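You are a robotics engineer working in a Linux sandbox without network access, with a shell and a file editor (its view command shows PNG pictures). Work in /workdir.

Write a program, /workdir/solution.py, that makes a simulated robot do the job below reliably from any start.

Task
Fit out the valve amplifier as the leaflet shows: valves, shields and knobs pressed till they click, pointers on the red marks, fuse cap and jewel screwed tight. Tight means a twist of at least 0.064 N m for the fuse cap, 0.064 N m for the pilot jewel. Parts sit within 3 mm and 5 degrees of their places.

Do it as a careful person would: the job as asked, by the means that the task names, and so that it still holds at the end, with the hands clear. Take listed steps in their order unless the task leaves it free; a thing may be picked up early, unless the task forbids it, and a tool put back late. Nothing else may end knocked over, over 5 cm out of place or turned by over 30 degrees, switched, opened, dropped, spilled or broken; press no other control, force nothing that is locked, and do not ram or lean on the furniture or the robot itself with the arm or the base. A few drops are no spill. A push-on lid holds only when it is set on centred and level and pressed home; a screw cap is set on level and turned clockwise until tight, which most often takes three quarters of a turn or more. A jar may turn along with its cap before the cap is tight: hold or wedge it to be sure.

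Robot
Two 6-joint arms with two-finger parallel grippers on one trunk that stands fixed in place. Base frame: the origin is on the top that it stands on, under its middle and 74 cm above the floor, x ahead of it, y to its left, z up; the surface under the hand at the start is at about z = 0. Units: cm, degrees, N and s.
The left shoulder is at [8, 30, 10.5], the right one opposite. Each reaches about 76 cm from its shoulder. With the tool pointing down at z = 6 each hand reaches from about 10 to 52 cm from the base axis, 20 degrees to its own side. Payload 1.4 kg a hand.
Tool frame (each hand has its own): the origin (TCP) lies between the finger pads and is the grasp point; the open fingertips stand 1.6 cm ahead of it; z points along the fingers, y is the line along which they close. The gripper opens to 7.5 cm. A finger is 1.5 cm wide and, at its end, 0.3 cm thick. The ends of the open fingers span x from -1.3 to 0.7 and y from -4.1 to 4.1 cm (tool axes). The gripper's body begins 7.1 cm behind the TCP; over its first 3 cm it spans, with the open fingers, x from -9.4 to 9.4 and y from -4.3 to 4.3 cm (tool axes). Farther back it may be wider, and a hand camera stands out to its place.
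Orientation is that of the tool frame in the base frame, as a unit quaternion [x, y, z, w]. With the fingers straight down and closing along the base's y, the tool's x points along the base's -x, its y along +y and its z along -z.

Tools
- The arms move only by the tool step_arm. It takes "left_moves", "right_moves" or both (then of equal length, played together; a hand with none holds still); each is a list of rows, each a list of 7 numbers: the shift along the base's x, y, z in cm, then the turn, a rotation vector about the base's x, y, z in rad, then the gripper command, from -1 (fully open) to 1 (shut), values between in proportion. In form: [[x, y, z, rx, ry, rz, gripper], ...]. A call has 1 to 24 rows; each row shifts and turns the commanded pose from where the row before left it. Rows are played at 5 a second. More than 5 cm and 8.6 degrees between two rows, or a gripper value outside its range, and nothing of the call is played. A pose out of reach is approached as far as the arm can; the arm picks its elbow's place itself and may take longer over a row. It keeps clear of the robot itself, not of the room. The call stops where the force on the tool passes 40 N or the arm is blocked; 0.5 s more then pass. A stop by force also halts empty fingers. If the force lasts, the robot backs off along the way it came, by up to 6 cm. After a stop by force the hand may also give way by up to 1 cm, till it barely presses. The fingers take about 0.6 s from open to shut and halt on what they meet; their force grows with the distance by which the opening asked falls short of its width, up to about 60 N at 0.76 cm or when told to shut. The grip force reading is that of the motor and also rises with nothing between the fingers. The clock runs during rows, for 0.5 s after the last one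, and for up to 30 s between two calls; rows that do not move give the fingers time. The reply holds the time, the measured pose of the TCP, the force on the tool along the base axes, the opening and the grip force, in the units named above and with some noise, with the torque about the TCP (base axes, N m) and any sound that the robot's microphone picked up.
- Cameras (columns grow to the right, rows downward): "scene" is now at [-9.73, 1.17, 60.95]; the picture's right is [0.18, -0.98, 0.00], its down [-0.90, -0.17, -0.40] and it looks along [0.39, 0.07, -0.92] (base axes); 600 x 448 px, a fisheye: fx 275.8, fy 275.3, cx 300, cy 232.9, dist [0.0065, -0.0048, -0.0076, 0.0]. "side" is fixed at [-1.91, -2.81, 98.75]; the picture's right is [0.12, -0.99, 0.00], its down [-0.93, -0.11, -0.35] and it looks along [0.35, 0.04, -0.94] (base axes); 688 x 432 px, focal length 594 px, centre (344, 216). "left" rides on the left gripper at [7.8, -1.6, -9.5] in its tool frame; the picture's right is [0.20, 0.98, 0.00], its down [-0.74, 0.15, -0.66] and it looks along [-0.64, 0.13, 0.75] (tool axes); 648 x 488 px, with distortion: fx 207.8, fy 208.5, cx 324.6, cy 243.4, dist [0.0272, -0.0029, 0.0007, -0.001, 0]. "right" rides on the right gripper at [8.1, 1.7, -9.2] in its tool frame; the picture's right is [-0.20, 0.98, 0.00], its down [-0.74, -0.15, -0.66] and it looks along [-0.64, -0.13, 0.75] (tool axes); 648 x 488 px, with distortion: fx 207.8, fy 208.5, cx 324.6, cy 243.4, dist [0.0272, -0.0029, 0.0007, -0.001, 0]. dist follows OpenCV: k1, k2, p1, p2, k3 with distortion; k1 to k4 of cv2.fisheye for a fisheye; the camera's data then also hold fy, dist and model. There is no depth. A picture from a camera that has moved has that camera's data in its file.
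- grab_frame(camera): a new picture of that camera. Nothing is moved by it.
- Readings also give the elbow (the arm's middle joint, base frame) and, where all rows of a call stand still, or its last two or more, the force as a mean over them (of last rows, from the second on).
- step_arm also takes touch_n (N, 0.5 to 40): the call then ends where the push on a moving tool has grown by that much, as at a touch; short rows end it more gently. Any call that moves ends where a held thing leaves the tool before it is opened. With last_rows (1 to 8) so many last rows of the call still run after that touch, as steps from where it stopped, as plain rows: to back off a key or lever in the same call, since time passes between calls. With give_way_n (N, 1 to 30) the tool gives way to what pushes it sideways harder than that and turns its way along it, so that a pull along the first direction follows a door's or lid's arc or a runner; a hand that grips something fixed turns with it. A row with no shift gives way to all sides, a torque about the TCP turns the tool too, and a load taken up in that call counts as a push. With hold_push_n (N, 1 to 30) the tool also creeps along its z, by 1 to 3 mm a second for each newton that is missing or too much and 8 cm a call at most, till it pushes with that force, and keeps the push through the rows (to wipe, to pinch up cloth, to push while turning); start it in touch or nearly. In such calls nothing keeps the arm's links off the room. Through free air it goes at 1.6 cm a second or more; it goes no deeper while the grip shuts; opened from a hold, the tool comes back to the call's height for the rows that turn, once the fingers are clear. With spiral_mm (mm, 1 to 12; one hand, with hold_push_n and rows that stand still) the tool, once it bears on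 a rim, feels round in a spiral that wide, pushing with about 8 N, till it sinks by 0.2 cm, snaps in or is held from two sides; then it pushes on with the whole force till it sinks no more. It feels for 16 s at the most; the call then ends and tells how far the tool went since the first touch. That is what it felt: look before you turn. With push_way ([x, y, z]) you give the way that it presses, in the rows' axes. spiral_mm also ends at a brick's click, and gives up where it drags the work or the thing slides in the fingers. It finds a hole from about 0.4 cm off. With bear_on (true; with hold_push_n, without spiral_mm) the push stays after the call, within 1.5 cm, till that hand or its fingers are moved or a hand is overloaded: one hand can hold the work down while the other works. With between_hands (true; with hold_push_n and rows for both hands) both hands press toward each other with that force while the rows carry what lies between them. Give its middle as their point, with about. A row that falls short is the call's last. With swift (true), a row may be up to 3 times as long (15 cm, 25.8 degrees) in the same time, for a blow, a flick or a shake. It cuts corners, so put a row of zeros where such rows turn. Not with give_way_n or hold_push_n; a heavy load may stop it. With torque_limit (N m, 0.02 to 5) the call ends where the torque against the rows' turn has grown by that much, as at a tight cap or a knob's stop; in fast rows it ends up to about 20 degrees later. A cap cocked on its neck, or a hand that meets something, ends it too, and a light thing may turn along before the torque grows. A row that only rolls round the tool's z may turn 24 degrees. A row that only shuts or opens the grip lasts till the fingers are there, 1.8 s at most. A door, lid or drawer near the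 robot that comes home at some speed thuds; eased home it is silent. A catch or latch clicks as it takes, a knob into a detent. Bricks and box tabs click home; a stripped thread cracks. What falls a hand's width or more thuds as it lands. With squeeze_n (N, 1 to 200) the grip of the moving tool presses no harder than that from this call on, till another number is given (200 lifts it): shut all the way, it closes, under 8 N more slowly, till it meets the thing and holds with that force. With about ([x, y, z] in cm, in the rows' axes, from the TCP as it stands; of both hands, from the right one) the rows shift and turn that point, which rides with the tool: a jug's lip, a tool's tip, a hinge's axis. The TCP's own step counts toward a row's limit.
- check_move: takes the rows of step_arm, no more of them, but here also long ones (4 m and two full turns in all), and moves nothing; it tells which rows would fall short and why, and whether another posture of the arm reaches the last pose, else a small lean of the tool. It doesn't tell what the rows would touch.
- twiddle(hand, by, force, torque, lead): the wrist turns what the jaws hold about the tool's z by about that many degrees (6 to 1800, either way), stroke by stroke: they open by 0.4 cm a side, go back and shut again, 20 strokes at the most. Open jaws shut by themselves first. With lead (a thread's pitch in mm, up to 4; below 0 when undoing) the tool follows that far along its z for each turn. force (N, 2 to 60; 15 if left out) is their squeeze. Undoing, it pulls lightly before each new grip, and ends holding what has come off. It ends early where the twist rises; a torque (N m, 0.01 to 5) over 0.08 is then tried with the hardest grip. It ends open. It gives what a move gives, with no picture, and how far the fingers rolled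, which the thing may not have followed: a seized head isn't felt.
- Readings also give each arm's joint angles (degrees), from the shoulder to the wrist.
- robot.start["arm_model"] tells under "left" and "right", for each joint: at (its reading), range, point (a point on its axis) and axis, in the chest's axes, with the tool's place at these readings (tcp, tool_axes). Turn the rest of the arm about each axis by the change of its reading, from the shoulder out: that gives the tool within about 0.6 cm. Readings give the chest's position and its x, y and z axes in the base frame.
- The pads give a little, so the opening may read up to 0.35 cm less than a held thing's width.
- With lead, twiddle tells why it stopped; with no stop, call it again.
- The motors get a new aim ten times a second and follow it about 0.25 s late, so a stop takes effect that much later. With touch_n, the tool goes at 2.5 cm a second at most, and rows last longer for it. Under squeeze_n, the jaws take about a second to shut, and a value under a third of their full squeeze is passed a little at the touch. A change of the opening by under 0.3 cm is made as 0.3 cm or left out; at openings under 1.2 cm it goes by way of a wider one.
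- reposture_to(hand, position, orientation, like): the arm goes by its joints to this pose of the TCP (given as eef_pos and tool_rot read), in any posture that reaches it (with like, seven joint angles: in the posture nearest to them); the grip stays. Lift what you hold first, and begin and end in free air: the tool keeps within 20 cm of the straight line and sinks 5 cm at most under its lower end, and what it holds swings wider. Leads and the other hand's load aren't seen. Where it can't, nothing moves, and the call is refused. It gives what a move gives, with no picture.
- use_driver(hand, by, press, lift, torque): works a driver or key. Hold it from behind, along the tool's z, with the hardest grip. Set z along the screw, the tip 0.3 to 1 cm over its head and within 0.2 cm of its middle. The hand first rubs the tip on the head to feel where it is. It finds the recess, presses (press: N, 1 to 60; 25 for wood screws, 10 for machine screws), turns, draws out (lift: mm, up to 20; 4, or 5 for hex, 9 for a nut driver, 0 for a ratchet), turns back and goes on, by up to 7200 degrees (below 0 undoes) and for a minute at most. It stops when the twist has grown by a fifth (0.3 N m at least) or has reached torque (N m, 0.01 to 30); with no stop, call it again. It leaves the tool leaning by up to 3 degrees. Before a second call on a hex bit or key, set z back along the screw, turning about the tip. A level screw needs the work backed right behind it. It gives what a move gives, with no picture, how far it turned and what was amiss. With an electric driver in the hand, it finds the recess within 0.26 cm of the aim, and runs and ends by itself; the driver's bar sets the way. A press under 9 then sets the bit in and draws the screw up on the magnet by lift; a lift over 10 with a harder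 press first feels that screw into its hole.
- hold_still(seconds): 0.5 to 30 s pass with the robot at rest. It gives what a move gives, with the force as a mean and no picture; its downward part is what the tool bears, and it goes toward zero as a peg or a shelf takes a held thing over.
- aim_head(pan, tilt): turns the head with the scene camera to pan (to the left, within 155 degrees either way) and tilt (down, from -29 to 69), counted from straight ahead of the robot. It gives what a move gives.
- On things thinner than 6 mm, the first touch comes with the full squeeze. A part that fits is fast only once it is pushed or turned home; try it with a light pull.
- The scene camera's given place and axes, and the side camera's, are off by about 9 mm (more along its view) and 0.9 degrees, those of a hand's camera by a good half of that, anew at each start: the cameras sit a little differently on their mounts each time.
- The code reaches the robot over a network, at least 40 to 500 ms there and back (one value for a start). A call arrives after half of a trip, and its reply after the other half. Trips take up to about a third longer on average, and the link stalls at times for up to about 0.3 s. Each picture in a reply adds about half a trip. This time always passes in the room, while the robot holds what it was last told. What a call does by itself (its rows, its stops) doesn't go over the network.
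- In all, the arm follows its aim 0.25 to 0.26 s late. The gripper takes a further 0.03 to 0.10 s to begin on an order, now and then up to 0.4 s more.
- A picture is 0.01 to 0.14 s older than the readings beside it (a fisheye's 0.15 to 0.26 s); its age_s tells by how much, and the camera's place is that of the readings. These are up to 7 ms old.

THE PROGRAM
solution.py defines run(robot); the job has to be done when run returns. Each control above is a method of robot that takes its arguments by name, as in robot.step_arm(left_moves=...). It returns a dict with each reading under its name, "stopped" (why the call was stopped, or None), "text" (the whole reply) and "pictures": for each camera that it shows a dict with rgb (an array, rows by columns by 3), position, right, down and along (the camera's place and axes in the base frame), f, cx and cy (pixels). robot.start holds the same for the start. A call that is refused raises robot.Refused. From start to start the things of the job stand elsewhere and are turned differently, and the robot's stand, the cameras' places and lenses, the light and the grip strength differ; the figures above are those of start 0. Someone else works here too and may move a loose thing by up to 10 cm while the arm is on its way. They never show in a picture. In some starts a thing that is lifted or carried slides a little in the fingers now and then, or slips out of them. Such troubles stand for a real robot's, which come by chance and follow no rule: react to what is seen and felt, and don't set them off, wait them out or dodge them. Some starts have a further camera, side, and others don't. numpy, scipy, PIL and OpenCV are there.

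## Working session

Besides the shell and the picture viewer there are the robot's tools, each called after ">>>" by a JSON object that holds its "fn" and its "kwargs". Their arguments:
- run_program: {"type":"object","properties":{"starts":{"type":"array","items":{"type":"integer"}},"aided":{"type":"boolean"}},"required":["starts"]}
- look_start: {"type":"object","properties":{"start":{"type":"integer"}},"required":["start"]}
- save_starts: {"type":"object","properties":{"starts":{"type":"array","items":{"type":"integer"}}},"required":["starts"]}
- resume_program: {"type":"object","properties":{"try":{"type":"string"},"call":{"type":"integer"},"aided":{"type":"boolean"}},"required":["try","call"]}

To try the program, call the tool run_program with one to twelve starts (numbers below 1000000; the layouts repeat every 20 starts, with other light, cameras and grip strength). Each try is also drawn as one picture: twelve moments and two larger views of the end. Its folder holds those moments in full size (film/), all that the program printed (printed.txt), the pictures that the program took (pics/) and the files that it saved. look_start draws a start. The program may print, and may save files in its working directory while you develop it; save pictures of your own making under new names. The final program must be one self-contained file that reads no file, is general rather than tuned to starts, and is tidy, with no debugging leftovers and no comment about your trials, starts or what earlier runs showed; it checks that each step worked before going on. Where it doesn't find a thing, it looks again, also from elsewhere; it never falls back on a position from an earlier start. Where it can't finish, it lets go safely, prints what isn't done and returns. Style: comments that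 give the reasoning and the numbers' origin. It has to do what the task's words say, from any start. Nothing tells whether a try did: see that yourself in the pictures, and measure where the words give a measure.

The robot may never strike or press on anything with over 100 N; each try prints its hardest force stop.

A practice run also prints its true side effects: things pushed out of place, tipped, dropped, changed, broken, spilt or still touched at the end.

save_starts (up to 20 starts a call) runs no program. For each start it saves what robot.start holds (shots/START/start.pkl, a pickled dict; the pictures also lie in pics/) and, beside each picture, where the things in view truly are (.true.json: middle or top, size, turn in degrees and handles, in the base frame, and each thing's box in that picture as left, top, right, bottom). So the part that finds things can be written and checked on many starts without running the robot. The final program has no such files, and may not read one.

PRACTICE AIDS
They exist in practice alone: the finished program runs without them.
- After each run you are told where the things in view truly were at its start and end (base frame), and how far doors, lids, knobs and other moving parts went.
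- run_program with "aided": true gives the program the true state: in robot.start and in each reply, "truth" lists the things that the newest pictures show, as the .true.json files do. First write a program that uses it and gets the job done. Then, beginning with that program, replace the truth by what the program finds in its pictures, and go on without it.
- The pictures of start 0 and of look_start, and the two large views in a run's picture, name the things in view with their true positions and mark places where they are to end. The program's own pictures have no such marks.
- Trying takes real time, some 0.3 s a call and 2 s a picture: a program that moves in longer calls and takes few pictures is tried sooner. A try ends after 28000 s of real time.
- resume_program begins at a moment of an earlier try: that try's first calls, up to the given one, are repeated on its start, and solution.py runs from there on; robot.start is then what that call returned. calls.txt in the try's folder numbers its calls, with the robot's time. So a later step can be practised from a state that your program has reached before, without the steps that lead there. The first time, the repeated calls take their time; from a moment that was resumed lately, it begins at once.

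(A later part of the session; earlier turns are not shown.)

```bash
cd /workdir; ls; ls dev tmp runs; wc -l dev/*.py
```

```text
dev
pics
runs
shots
solution.py
start0
tmp
dev:
base0.py
build.py
dbg.py
geo.py
lib.py
p1_core.py
p2_panel.py
p3_parts.py
p4_motion.py
p5_job.py
s1.py
s2.py
s3.py
s4.py
s5.py
s6.py
x1.py

runs:
002_start3
003_start6
004_start6
005_start6
006_start13
006_start15
006_start16
007_start6
008_start5
008_start7
008_start9
009_start5
010_start0
010_start1
010_start10
010_start11
010_start15
010_start16
010_start2
010_start3
010_start5
010_start6
010_start7
010_start9

tmp:
a.png
an.py
an2.py
arcs.py
b.png
ba.pkl
ba.py
c2.py
c3.py
ch.py
circ.py
f.py
f1.py
fr.py
h.py
id.py
kin.py
lib_old.py
m.py
mk.py
mont.py
o.py
pc.pkl
pc2.pkl
plan.py
print.txt
sc.py
sc2.py
side0.png
side1.png
state6.pkl
t1.py
t2.py
t3.py
t4.py
v.py
v2.py
v3.py
v4.py
v5.py
v6.py
v7.py
vis.py
    64 dev/base0.py
     6 dev/build.py
    66 dev/dbg.py
    22 dev/geo.py
  1403 dev/lib.py
   213 dev/p1_core.py
   242 dev/p2_panel.py
   232 dev/p3_parts.py
   297 dev/p4_motion.py
   397 dev/p5_job.py
    13 dev/s1.py
    44 dev/s2.py
    20 dev/s3.py
    71 dev/s4.py
   180 dev/s5.py
    29 dev/s6.py
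    51 dev/x1.py
  3350 total
```

```bash
cd /workdir; cat dev/p1_core.py dev/p2_panel.py
```

```text
import base64
import dataclasses
import functools
import itertools
import re
import zlib

import cv2
import numpy as np
from scipy.spatial.transform import Rotation

# ---------------------------------------------------------------------------------------------
# Poses are 4 x 4 matrices, lengths are in cm. The chassis frame has its origin in the middle of
# the panel, x toward the transformers, y to the left and z up.
# ---------------------------------------------------------------------------------------------

UP = np.array([0.0, 0.0, 1.0])
PANEL_HEIGHT = 6.52                  # over the table; the chassis stands on the job board
TABLE_Z, MAT_Z, RACK_Z = -PANEL_HEIGHT, -5.4, -3.7  # table, board's mat and racks' top, from the panel


class Failed(Exception):
    """A step didn't work; the text tells what is amiss."""


def unit(v):
    return v / (np.linalg.norm(v, axis=-1, keepdims=True) + 1e-12)


def turn(vector):
    return cv2.Rodrigues(np.asarray(vector, float))[0]


def turn_of(rotation):
    return Rotation.from_matrix(rotation[:3, :3]).as_rotvec()


def yaw(degrees):
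    return turn(UP * np.radians(degrees))


def wrap(degrees):
    return (degrees + 180) % 360 - 180


def pose(place, rotation=np.eye(3)):
    result = np.eye(4)
    result[:3, :3], result[:3, 3] = rotation, place
    return result


def inverse(frame):
    return pose(-frame[:3, 3] @ frame[:3, :3], frame[:3, :3].T)


def carry(frame, points):
    return np.asarray(points, float) @ frame[:3, :3].T + frame[:3, 3]


def nudged(frame, step):
    """The frame shifted by step[:3] and turned about its own origin by step[3:], in outer axes."""
    return pose(frame[:3, 3] + step[:3], turn(step[3:]) @ frame[:3, :3])


def step_between(first, second):
    return np.r_[second[:3, 3] - first[:3, 3], turn_of(second[:3, :3] @ first[:3, :3].T)]


def raised(frame, height):
    return pose(frame[:3, 3] + UP * height, frame[:3, :3])


def pointing(tilt, heading):
    """Tool axes with the fingers `tilt` degrees off straight down, toward `heading`, jaws level."""
    return yaw(heading) @ turn([0, -np.radians(tilt), 0]) @ np.diag([-1.0, 1.0, -1.0])


class Arm:
    """Kinematics from robot.start["arm_model"], in degrees. Its third joint is a dummy."""

    JOINTS = [0, 1, 3, 4, 5, 6]

    def __init__(self, start, side):
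        model, chest = start["arm_model"][side], np.array(start["chest position"])
        self.at = np.array(model["at"])[self.JOINTS]
        self.low, self.high = np.array(model["range"])[self.JOINTS].T
        self.points = np.array(model["point"])[self.JOINTS] + chest
        self.axes = unit(np.array(model["axis"])[self.JOINTS])
        axes = Rotation.from_matrix(np.array(model["tool_axes"]).T).as_matrix()
        self.tool = pose(np.array(model["tcp"]) + chest, axes)
        self.foot = self.points[0]

    def chain(self, joints):
        """The tool's pose, and a point on each joint's axis with its direction."""
        frame, points, axes = np.eye(4), [], []
        for point, axis, angle in zip(self.points, self.axes, np.radians(joints - self.at)):
            points.append(frame[:3, :3] @ point + frame[:3, 3])
            axes.append(frame[:3, :3] @ axis)
            rotation = turn(axis * angle)
            frame = frame @ pose(point - rotation @ point, rotation)
        return frame @ self.tool, np.array(points), np.array(axes)

    def forward(self, joints):
        return self.chain(joints)[0]

    def jacobian(self, joints, at):
        """Shift (cm) of the point `at` and turn (rad), for one radian of each joint."""
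        _, points, axes = self.chain(joints)
        return np.vstack([np.cross(axes, at - points).T, axes.T])

    def solve(self, goal, joints):
        """Joint angles for a pose, or None. A radian counts as 20 cm, about the hand's length."""
        weight = np.array([1, 1, 1, 20, 20, 20.0])
        joints = np.array(joints, float)
        for _ in range(25):
            frame, points, axes = self.chain(joints)
            error = step_between(frame, goal) * weight
            if np.abs(error).max() < 2e-3:
                return joints
            slope = np.vstack([np.cross(axes, frame[:3, 3] - points).T, axes.T * 20])
            change = np.linalg.solve(slope.T @ slope + 0.02 * np.eye(6), slope.T @ error)
            joints += np.degrees(change) * min(1, 0.5 / np.abs(change).max())
        return None

    def room(self, joints):
        """Degrees to the nearest joint limit; the stretched elbow (at about 15) counts as one."""
        if joints is None:
            return -90.0
        return min((joints - self.low).min(), (self.high - joints).min(), joints[2] - 22)

    def weight_torques(self, joints):
        """Rough torque (N m) of the links' weight on each joint: it only shapes the sag."""
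        frame, points, axes = self.chain(joints)
        middles = [(points[1] + points[2]) / 2, (points[2] + points[3]) / 2,
                   frame[:3, 3] - 11 * frame[:3, 2]]
        newtons = [15, 10, 12]
        return np.array([sum(newtons[k] * np.cross(middles[k] - points[j], -UP) @ axes[j] / 100
                             for k in range(max(min(j, 3) - 1, 0), 3)) for j in range(6)])


class View:
    """A picture with its lens. The camera (x right, y down) is said to be at `given` in the base
    frame; `frame` is where it truly is in the chassis frame, once that is known."""

    def __init__(self, picture):
        self.rgb = np.asarray(picture["rgb"], np.float32)
        self.focal = np.array([picture["f"], picture.get("fy", picture["f"])], float)
        self.centre = np.array([picture["cx"], picture["cy"]], float)
        self.dist = np.array(picture.get("dist", np.zeros(5)), float)
        self.fisheye = picture.get("model") == "fisheye"
        axes = np.array([picture["right"], picture["down"], picture["along"]], float).T
        self.given = pose(picture["position"], Rotation.from_matrix(axes).as_matrix())
        self.frame = self.given
        self.marks = 0  # how many marks of the panel's print placed this view
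        self.fingers = []  # tool pose and opening of each hand that may hide things
        self.fields = {}

    def pixels(self, points, frame=None):
        frame = self.frame if frame is None else frame
        local = (np.asarray(points, float) - frame[:3, 3]) @ frame[:3, :3]
        if self.fisheye:
            radius = np.hypot(local[..., 0], local[..., 1]) + 1e-9
            angle = np.arctan2(radius, local[..., 2])
            bent = angle * np.polyval(np.r_[self.dist[::-1], 1], angle ** 2)
            return local[..., :2] * (bent / radius)[..., None] * self.focal + self.centre
        k1, k2, p1, p2, k3 = self.dist
        depth = np.maximum(local[..., 2], 1e-3)
        x, y = local[..., 0] / depth, local[..., 1] / depth
        r2 = np.minimum(x * x + y * y, 5)  # beyond the picture's corners the polynomial folds back
        gain = 1 + r2 * (k1 + r2 * (k2 + r2 * k3))
        bent = np.stack([x * gain + 2 * p1 * x * y + p2 * (r2 + 2 * x * x),
                         y * gain + p1 * (r2 + 2 * y * y) + 2 * p2 * x * y], -1)
        return bent * self.focal + self.centre

    def pixel_slopes(self, points, frame):
        """Pixels, and how they move with a small step (see nudged) of the camera."""
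        pixels = self.pixels(points, frame)
        moved = [self.pixels(points, nudged(frame, step)) for step in 1e-5 * np.eye(6)]
        return pixels, (np.stack(moved, -1) - pixels[..., None]) / 1e-5

    def inside(self, pixels, margin=2):
        size = np.array(self.rgb.shape[1::-1]) - 1
        return ((pixels > margin) & (pixels < size - margin)).all(-1)

    def sample(self, pixels, image=None, how=cv2.INTER_CUBIC):
        """The picture (or an image of its size) at an array of pixels with two leading axes."""
        where = np.clip(pixels, -10, 5000).astype(np.float32)
        image = self.rgb if image is None else image
        return cv2.remap(image, where, None, how, borderMode=cv2.BORDER_REPLICATE)

    def edge_field(self, blur):
        """Toward the brighter side at each pixel, in the colour that changes most there.

        The length is near 1 on a clear edge and near 0 where only grain (about 3 grey levels)
        changes the picture, so that a glare counts no more than any other edge.
        """
        if blur not in self.fields:
            smooth = cv2.GaussianBlur(self.rgb, (0, 0), blur)
            slopes = np.stack(np.gradient(smooth, axis=(1, 0)), -1)
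            strongest = (slopes ** 2).sum(-1).argmax(-1)
            slope = np.take_along_axis(slopes, strongest[..., None, None], 2)[:, :, 0]
            floor = (1.6 + 0.018 * smooth.mean(-1, keepdims=True)) / (blur + 0.3)
            self.fields[blur] = slope / np.sqrt((slope ** 2).sum(-1, keepdims=True) + floor ** 2)
        return self.fields[blur]


def level_grid(x_range, y_range, z, per_cm):
    """Points of a level plane as a map seen from the robot: rows toward -x, columns toward -y."""
    xs = x_range[1] - (np.arange(round((x_range[1] - x_range[0]) * per_cm)) + 0.5) / per_cm
    ys = y_range[1] - (np.arange(round((y_range[1] - y_range[0]) * per_cm)) + 0.5) / per_cm
    return np.stack(np.broadcast_arrays(xs[:, None], ys[None, :], z), -1)


# ---------------------------------------------------------------------------------------------
# The arms' readings are millimetres and degrees off, so the hand cameras are placed by the
# lettering and dials on the panel, and each such fix teaches a model of the arms' errors.
# ---------------------------------------------------------------------------------------------

# The panel's print from x = 3 to -8 and y = 15 to -15 cm: 16 pixels a cm, 2 bits of ink a pixel.
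PRINT_PER_CM = 16
PRINT = np.frombuffer(zlib.decompress(base64.b64decode("""
@PRINT@
""")), np.uint8)
PRINT = (PRINT[:, None] >> np.array([6, 4, 2, 0]) & 3).reshape(176, 480).astype(np.float32) / 3

# Marks on the print as (x, y, half height, half width). Whole words can be told apart from afar;
# small pieces stay usable where a finger or a part hides their neighbours.
ROWS_Y = (5.8, 0.0, -5.8)
WORDS = ([(2.3, 5.8, 0.4, 1.95), (-4.17, 12.2, 0.5, 1.8), (-4.17, -12.2, 0.5, 1.3),
          (-6.8, 11.85, 0.6, 2.8), (-6.8, -11.95, 0.5, 1.9)]
         + [(2.3, y, 0.4, 1.2) for y in ROWS_Y[1:]]
         + [(-7.55, y, 0.38, 1.35) for y in ROWS_Y]
         + [(-0.4, y + 2.3, 0.45, 0.55) for y in ROWS_Y]
         + [(-3.5, y, 0.8, 1.25) for y in ROWS_Y])
PIECES = ([(2.3, y, 0.4, 0.7) for y in (7.0, 5.8, 4.6, 0.55, -0.55, -5.25, -6.35)]
          + [(-4.17, y, 0.45, 0.9) for y in (13.0, 11.3, -12.2)]
          + [(-6.8, y, 0.55, 0.95) for y in (13.6, 11.85, 10.1, -11.1, -12.8)]
          + [(-7.55, y + side, 0.38, 0.7) for y in ROWS_Y for side in (-0.6, 0.6)]
          + [(-0.4, y + 2.3, 0.42, 0.5) for y in ROWS_Y]
          + [(-3.3, y, 0.65, 0.4) for y in ROWS_Y]
          + [(x, y + side * dy, 0.35, 0.4) for y in ROWS_Y for side in (-1, 1)
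             for x, dy in ((-3.87, 0.83), (-4.47, 1.43), (-5.3, 1.65), (-6.13, 1.43))])


def peak_offset(before, at, after):
    """Where a parabola through three samples has its top, counted from the middle one."""
    return 0.5 * (before - after) / np.minimum(before - 2 * at + after, -1e-9)


def match_print(view, camera, marks, reach, peaks):
    """Looks for marks within `reach` cm of where the camera (in the chassis frame) would see them.

    Gives the marks' numbers, their points on the panel and the pixels where they were found.
    """
    scale, pad = PRINT_PER_CM, int(reach * PRINT_PER_CM) + 1
    edge = (pad + 8) / scale
    grid = level_grid((-8 - edge, 3 + edge), (-15 - edge, 15 + edge), 0, scale)
    pixels = view.pixels(grid, camera)
    green = cv2.GaussianBlur(view.sample(pixels, view.rgb[..., 1].copy()), (0, 0), 0.6)
    # Ink is the share of light missing against the paper nearby, so shadows drop out.
    paper = cv2.morphologyEx(cv2.GaussianBlur(green, (0, 0), 0.8), cv2.MORPH_CLOSE, np.ones((9, 9)))
    ink = np.clip(1 - (green + 4) / (paper + 4), -0.1, 1)
    sheet = cv2.copyMakeBorder(PRINT, *[pad + 8] * 4, cv2.BORDER_CONSTANT)
    taps = np.stack(np.meshgrid(np.arange(-6, 7), np.arange(-6, 7), indexing="ij"), -1)
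    found = []
    for number, (x, y, high, wide) in enumerate(marks):
        row, col = int((3 + edge - x) * scale), int((15 + edge - y) * scale)
        high, wide = int(high * scale), int(wide * scale)
        slope = np.stack([pixels[row + 1, col], pixels[row, col + 1]], 1) - pixels[row, col, :, None]
        coarsest = np.linalg.svd(slope, compute_uv=False)[1] * scale  # pixels a cm
        if not view.inside(pixels[row, col], 4) or coarsest < 2.5:
            continue
        # Blur the print as the camera does: by about 0.7 of its pixels.
        blur = np.exp(-0.5 * np.sum((taps @ slope.T) ** 2, -1) / 0.7 ** 2).astype(np.float32)
        patch = sheet[row - high - 6:row + high + 7, col - wide - 6:col + wide + 7]
        patch = cv2.filter2D(patch, -1, blur / blur.sum())[6:-6, 6:-6]
        area = ink[row - high - pad:row + high + pad + 1, col - wide - pad:col + wide + pad + 1]
        score = cv2.matchTemplate(area, patch, cv2.TM_CCOEFF_NORMED)
        for _ in range(peaks):
            v, u = np.unravel_index(score.argmax(), score.shape)
            if score[v, u] < (0.5 if peaks > 1 else 0.68):
                break
            contrast = area[v:v + 2 * high + 1, u:u + 2 * wide + 1].std() / patch.std()
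            if 0 < min(u, v) and max(u, v) < 2 * pad and 0.25 < contrast < 2:
                shift = np.array([v + peak_offset(*score[v - 1:v + 2, u]) - pad,
                                  u + peak_offset(*score[v, u - 1:u + 2]) - pad, 0]) / scale
                found.append((number, grid[row, col], view.pixels(grid[row, col] - shift, camera)))
            score[max(v - 5, 0):v + 6, max(u - 8, 0):u + 9] = 0
    return [np.array(column) for column in zip(*found)] if found else [np.zeros(0)] * 3


class Calibration:
    """A Kalman filter over both arms' errors and the chassis' place.

    For each arm: joint offsets (rad), sag (rad per N m), the camera's seat on the hand (cm and
    rad, tool axes) and a rest that holds only near the present pose (cm and rad, base axes).
    """

    OFFSET, SAG, SEAT, REST = (slice(6 * k, 6 * k + 6) for k in range(4))
    FIRST = {"left": 0, "right": 24}
    CHASSIS = slice(48, 51)
    REST_SPREAD = np.r_[[0.15] * 3, np.radians([0.35] * 3)]

    def __init__(self, arms, seats):
        self.arms, self.seats = arms, seats
        # The spreads follow the task's figures: 2 to 6 degrees at the tool, 5 mm at the camera.
        spread = np.r_[np.radians([1, 1.5, 1.5, 2, 2, 2]), np.radians([0.1, 0.3, 0.3, 0.5, 0.5, 0.1]),
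                       [0.5] * 3, np.radians([0.6] * 3), self.REST_SPREAD]
        self.state = np.zeros(51)
        self.cover = np.diag(np.r_[spread, spread, 0, 0, 0] ** 2)
        self.last_seen = {}

    def set_chassis(self, x, y, degrees, spread):
        self.state[self.CHASSIS] = x, y, np.radians(degrees)
        self.cover[self.CHASSIS, :] = self.cover[:, self.CHASSIS] = 0
        self.cover[self.CHASSIS, self.CHASSIS] = np.diag([spread, spread, spread / 25]) ** 2

    def located(self):
        """Whether a hand camera has seen the chassis; the head alone may be 4 cm off."""
        return self.cover[48, 48] < 1.5 ** 2

    def chassis(self, state=None):
        x, y, angle = (self.state if state is None else state)[self.CHASSIS]
        return pose([x, y, PANEL_HEIGHT], turn(UP * angle))

    def kept(self, side, read):
        """The share of the rest that still holds: it fades over some 8 cm or 25 degrees."""
        step = step_between(self.last_seen.get(side, read), read)
        return np.exp(-np.linalg.norm(step[:3]) / 8 - np.linalg.norm(step[3:]) / 0.45)

    def tool(self, side, read, joints, state=None):
        """The tool's true pose in the chassis frame for a reading."""
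        own = (self.state if state is None else state)[self.FIRST[side]:]
        arm = self.arms[side]
        error = own[self.OFFSET] + own[self.SAG] * arm.weight_torques(joints)
        true = arm.forward(joints + np.degrees(error)) @ inverse(arm.forward(joints)) @ read
        return inverse(self.chassis(state)) @ nudged(true, own[self.REST] * self.kept(side, read))

    def seat(self, side, state=None):
        """The camera's true pose in the tool frame."""
        own = (self.state if state is None else state)[self.FIRST[side]:]
        return nudged(self.seats[side], own[self.SEAT])

    def camera(self, side, read, joints, state):
        """The camera's pose in the chassis frame, and its step for a change of the state."""
        chassis = self.chassis(state)
        tool = chassis @ self.tool(side, read, joints, state)
        camera, arm = tool @ self.seat(side, state), self.arms[side]
        slope = np.zeros((6, 51))
        own = slope[:, self.FIRST[side]:]
        own[:, self.OFFSET] = arm.jacobian(joints, camera[:3, 3])
        own[:, self.SAG] = own[:, self.OFFSET] * arm.weight_torques(joints)
        own[:, self.SEAT] = np.kron(np.eye(2), tool[:3, :3])
        own[:, self.REST] = np.eye(6)
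        own[:3, 21:24] = np.cross(np.eye(3), camera[:3, 3] - tool[:3, 3]).T
        slope[:2, 48:50] = -np.eye(2)
        slope[:, 50] = -np.r_[np.cross(UP, camera[:3, 3] - chassis[:3, 3]), UP]
        return inverse(chassis) @ camera, np.kron(np.eye(2), chassis[:3, :3].T) @ slope

    def updated(self, model, seen, noise, state):
        """State and covariance after pixels `seen`; model(state) gives pixels and their slopes."""
        for lenience in (8, 4, 2, 2):
            pixels, slope = model(state)
            miss = np.linalg.norm(seen - pixels, axis=1)
            spread = np.repeat(noise ** 2 + (miss / lenience) ** 2 + (miss > 6 * lenience * noise) * 1e4, 2)
            slope = slope.reshape(-1, 51)
            gain = np.linalg.solve(slope @ self.cover @ slope.T + np.diag(spread), slope @ self.cover).T
            state = self.state + gain @ ((seen - pixels).ravel() + slope @ (state - self.state))
        cover = self.cover - gain @ slope @ self.cover
        return state, (cover + cover.T) / 2

    def place(self, view, side, joints):
        """Sets the view's true pose, from the panel's print as far as it is in sight."""
        read = view.given @ inverse(self.seats[side])
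        rest = np.arange(51)[self.FIRST[side]:][self.REST]
        fade = np.ones(51)
        fade[rest] = 0.9 * self.kept(side, read)
        self.state, self.cover = self.state * fade, self.cover * np.outer(fade, fade)
        self.cover[rest, rest] += (1 - fade[rest] ** 2) * self.REST_SPREAD ** 2
        self.cover[self.CHASSIS, self.CHASSIS] += np.diag([0.01, 0.01, 0.0004]) ** 2
        self.last_seen[side] = read

        def model(points):
            def predict(state):
                camera, slope = self.camera(side, read, joints, state)
                pixels, moves = view.pixel_slopes(points, camera)
                return pixels, moves @ slope
            return predict

        state = self.guess_from_words(view, model, self.camera(side, read, joints, self.state)[0])
        for reach in (0.4, 0.25):
            _, points, seen = match_print(view, self.camera(side, read, joints, state)[0], PIECES, reach, 1)
            if len(points) < 4:
                view.marks = 0
                break
            state, cover = self.updated(model(points), seen, 0.25, state)
            view.marks = int((np.linalg.norm(model(points)(state)[0] - seen, axis=1) < 0.8).sum())
        if view.marks >= max(4, 0.6 * len(points)):
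            self.state, self.cover = state, cover
        else:
            view.marks = 0
        view.frame = self.camera(side, read, joints, self.state)[0]
        return view

    def learn_fingertips(self, side, views):
        """Ties the camera to the grip, from views with fully open jaws before changing ground.

        Only the fingers are dark in all of them, so the brightest of each pixel outlines them.
        """
        bright = np.max([cv2.GaussianBlur(view.rgb.mean(2), (0, 0), 0.5) for view in views], 0)
        tips = np.array([[0.6, -3.88, 1.6], [0.6, 3.88, 1.6]])  # the corners toward the camera
        along, across = np.meshgrid(np.arange(-35, 22, 0.2), np.arange(-30, 30, 0.2), indexing="ij")
        seen = []
        for tip in tips:
            end, root = views[0].pixels([tip, tip - [0.6, 0, 3]], self.seat(side))
            way = unit(end - root)
            normal = way[::-1] * [1, -1]
            grey = views[0].sample(end + along[..., None] * way + across[..., None] * normal, bright)
            labels = cv2.connectedComponents(np.uint8(grey < np.percentile(grey, [3, 60]).mean()))[1]
            finger = labels == np.bincount(labels[0], labels[0] > 0).argmax()
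            last = along[finger].max()
            seen.append(end + way * last + normal * across[finger & (along > last - 2)].mean())

        def predict(state):
            pixels, moves = views[0].pixel_slopes(tips, self.seat(side, state))
            slope = np.zeros((2, 2, 51))
            slope[..., self.FIRST[side]:][..., self.SEAT] = moves
            return pixels, slope

        if np.abs(predict(self.state)[0] - seen).max() > 12:
            return False
        self.state, self.cover = self.updated(predict, np.array(seen), 0.4, self.state)
        return True

    def guess_from_words(self, view, model, camera):
        """A first state: the one that three whole words suggest and most others agree with."""
        numbers, points, seen = match_print(view, camera, WORDS, 3.5 if self.located() else 6.5, 2)
        if len(set(numbers)) < 3:
            return self.state
        pixels, slope = model(points)(self.state)
        flat, miss = slope.reshape(-1, 51), (seen - pixels).ravel()
        joint = flat @ self.cover @ flat.T
        best, best_state = 3.0, self.state
        for trio in itertools.combinations(range(len(points)), 3):
            if len(set(numbers[list(trio)])) < 3:
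                continue
            rows = (2 * np.array(trio)[:, None] + [0, 1]).ravel()
            pull = np.linalg.solve(joint[np.ix_(rows, rows)] + 0.7 * np.eye(6), miss[rows])
            left = np.linalg.norm((miss - joint[:, rows] @ pull).reshape(-1, 2), axis=1)
            score = np.exp(-(left / 3) ** 2).sum() - pull @ miss[rows] / 40
            if score > best:
                best, best_state = score, self.state + self.cover @ flat[rows].T @ pull
        return best_state
```

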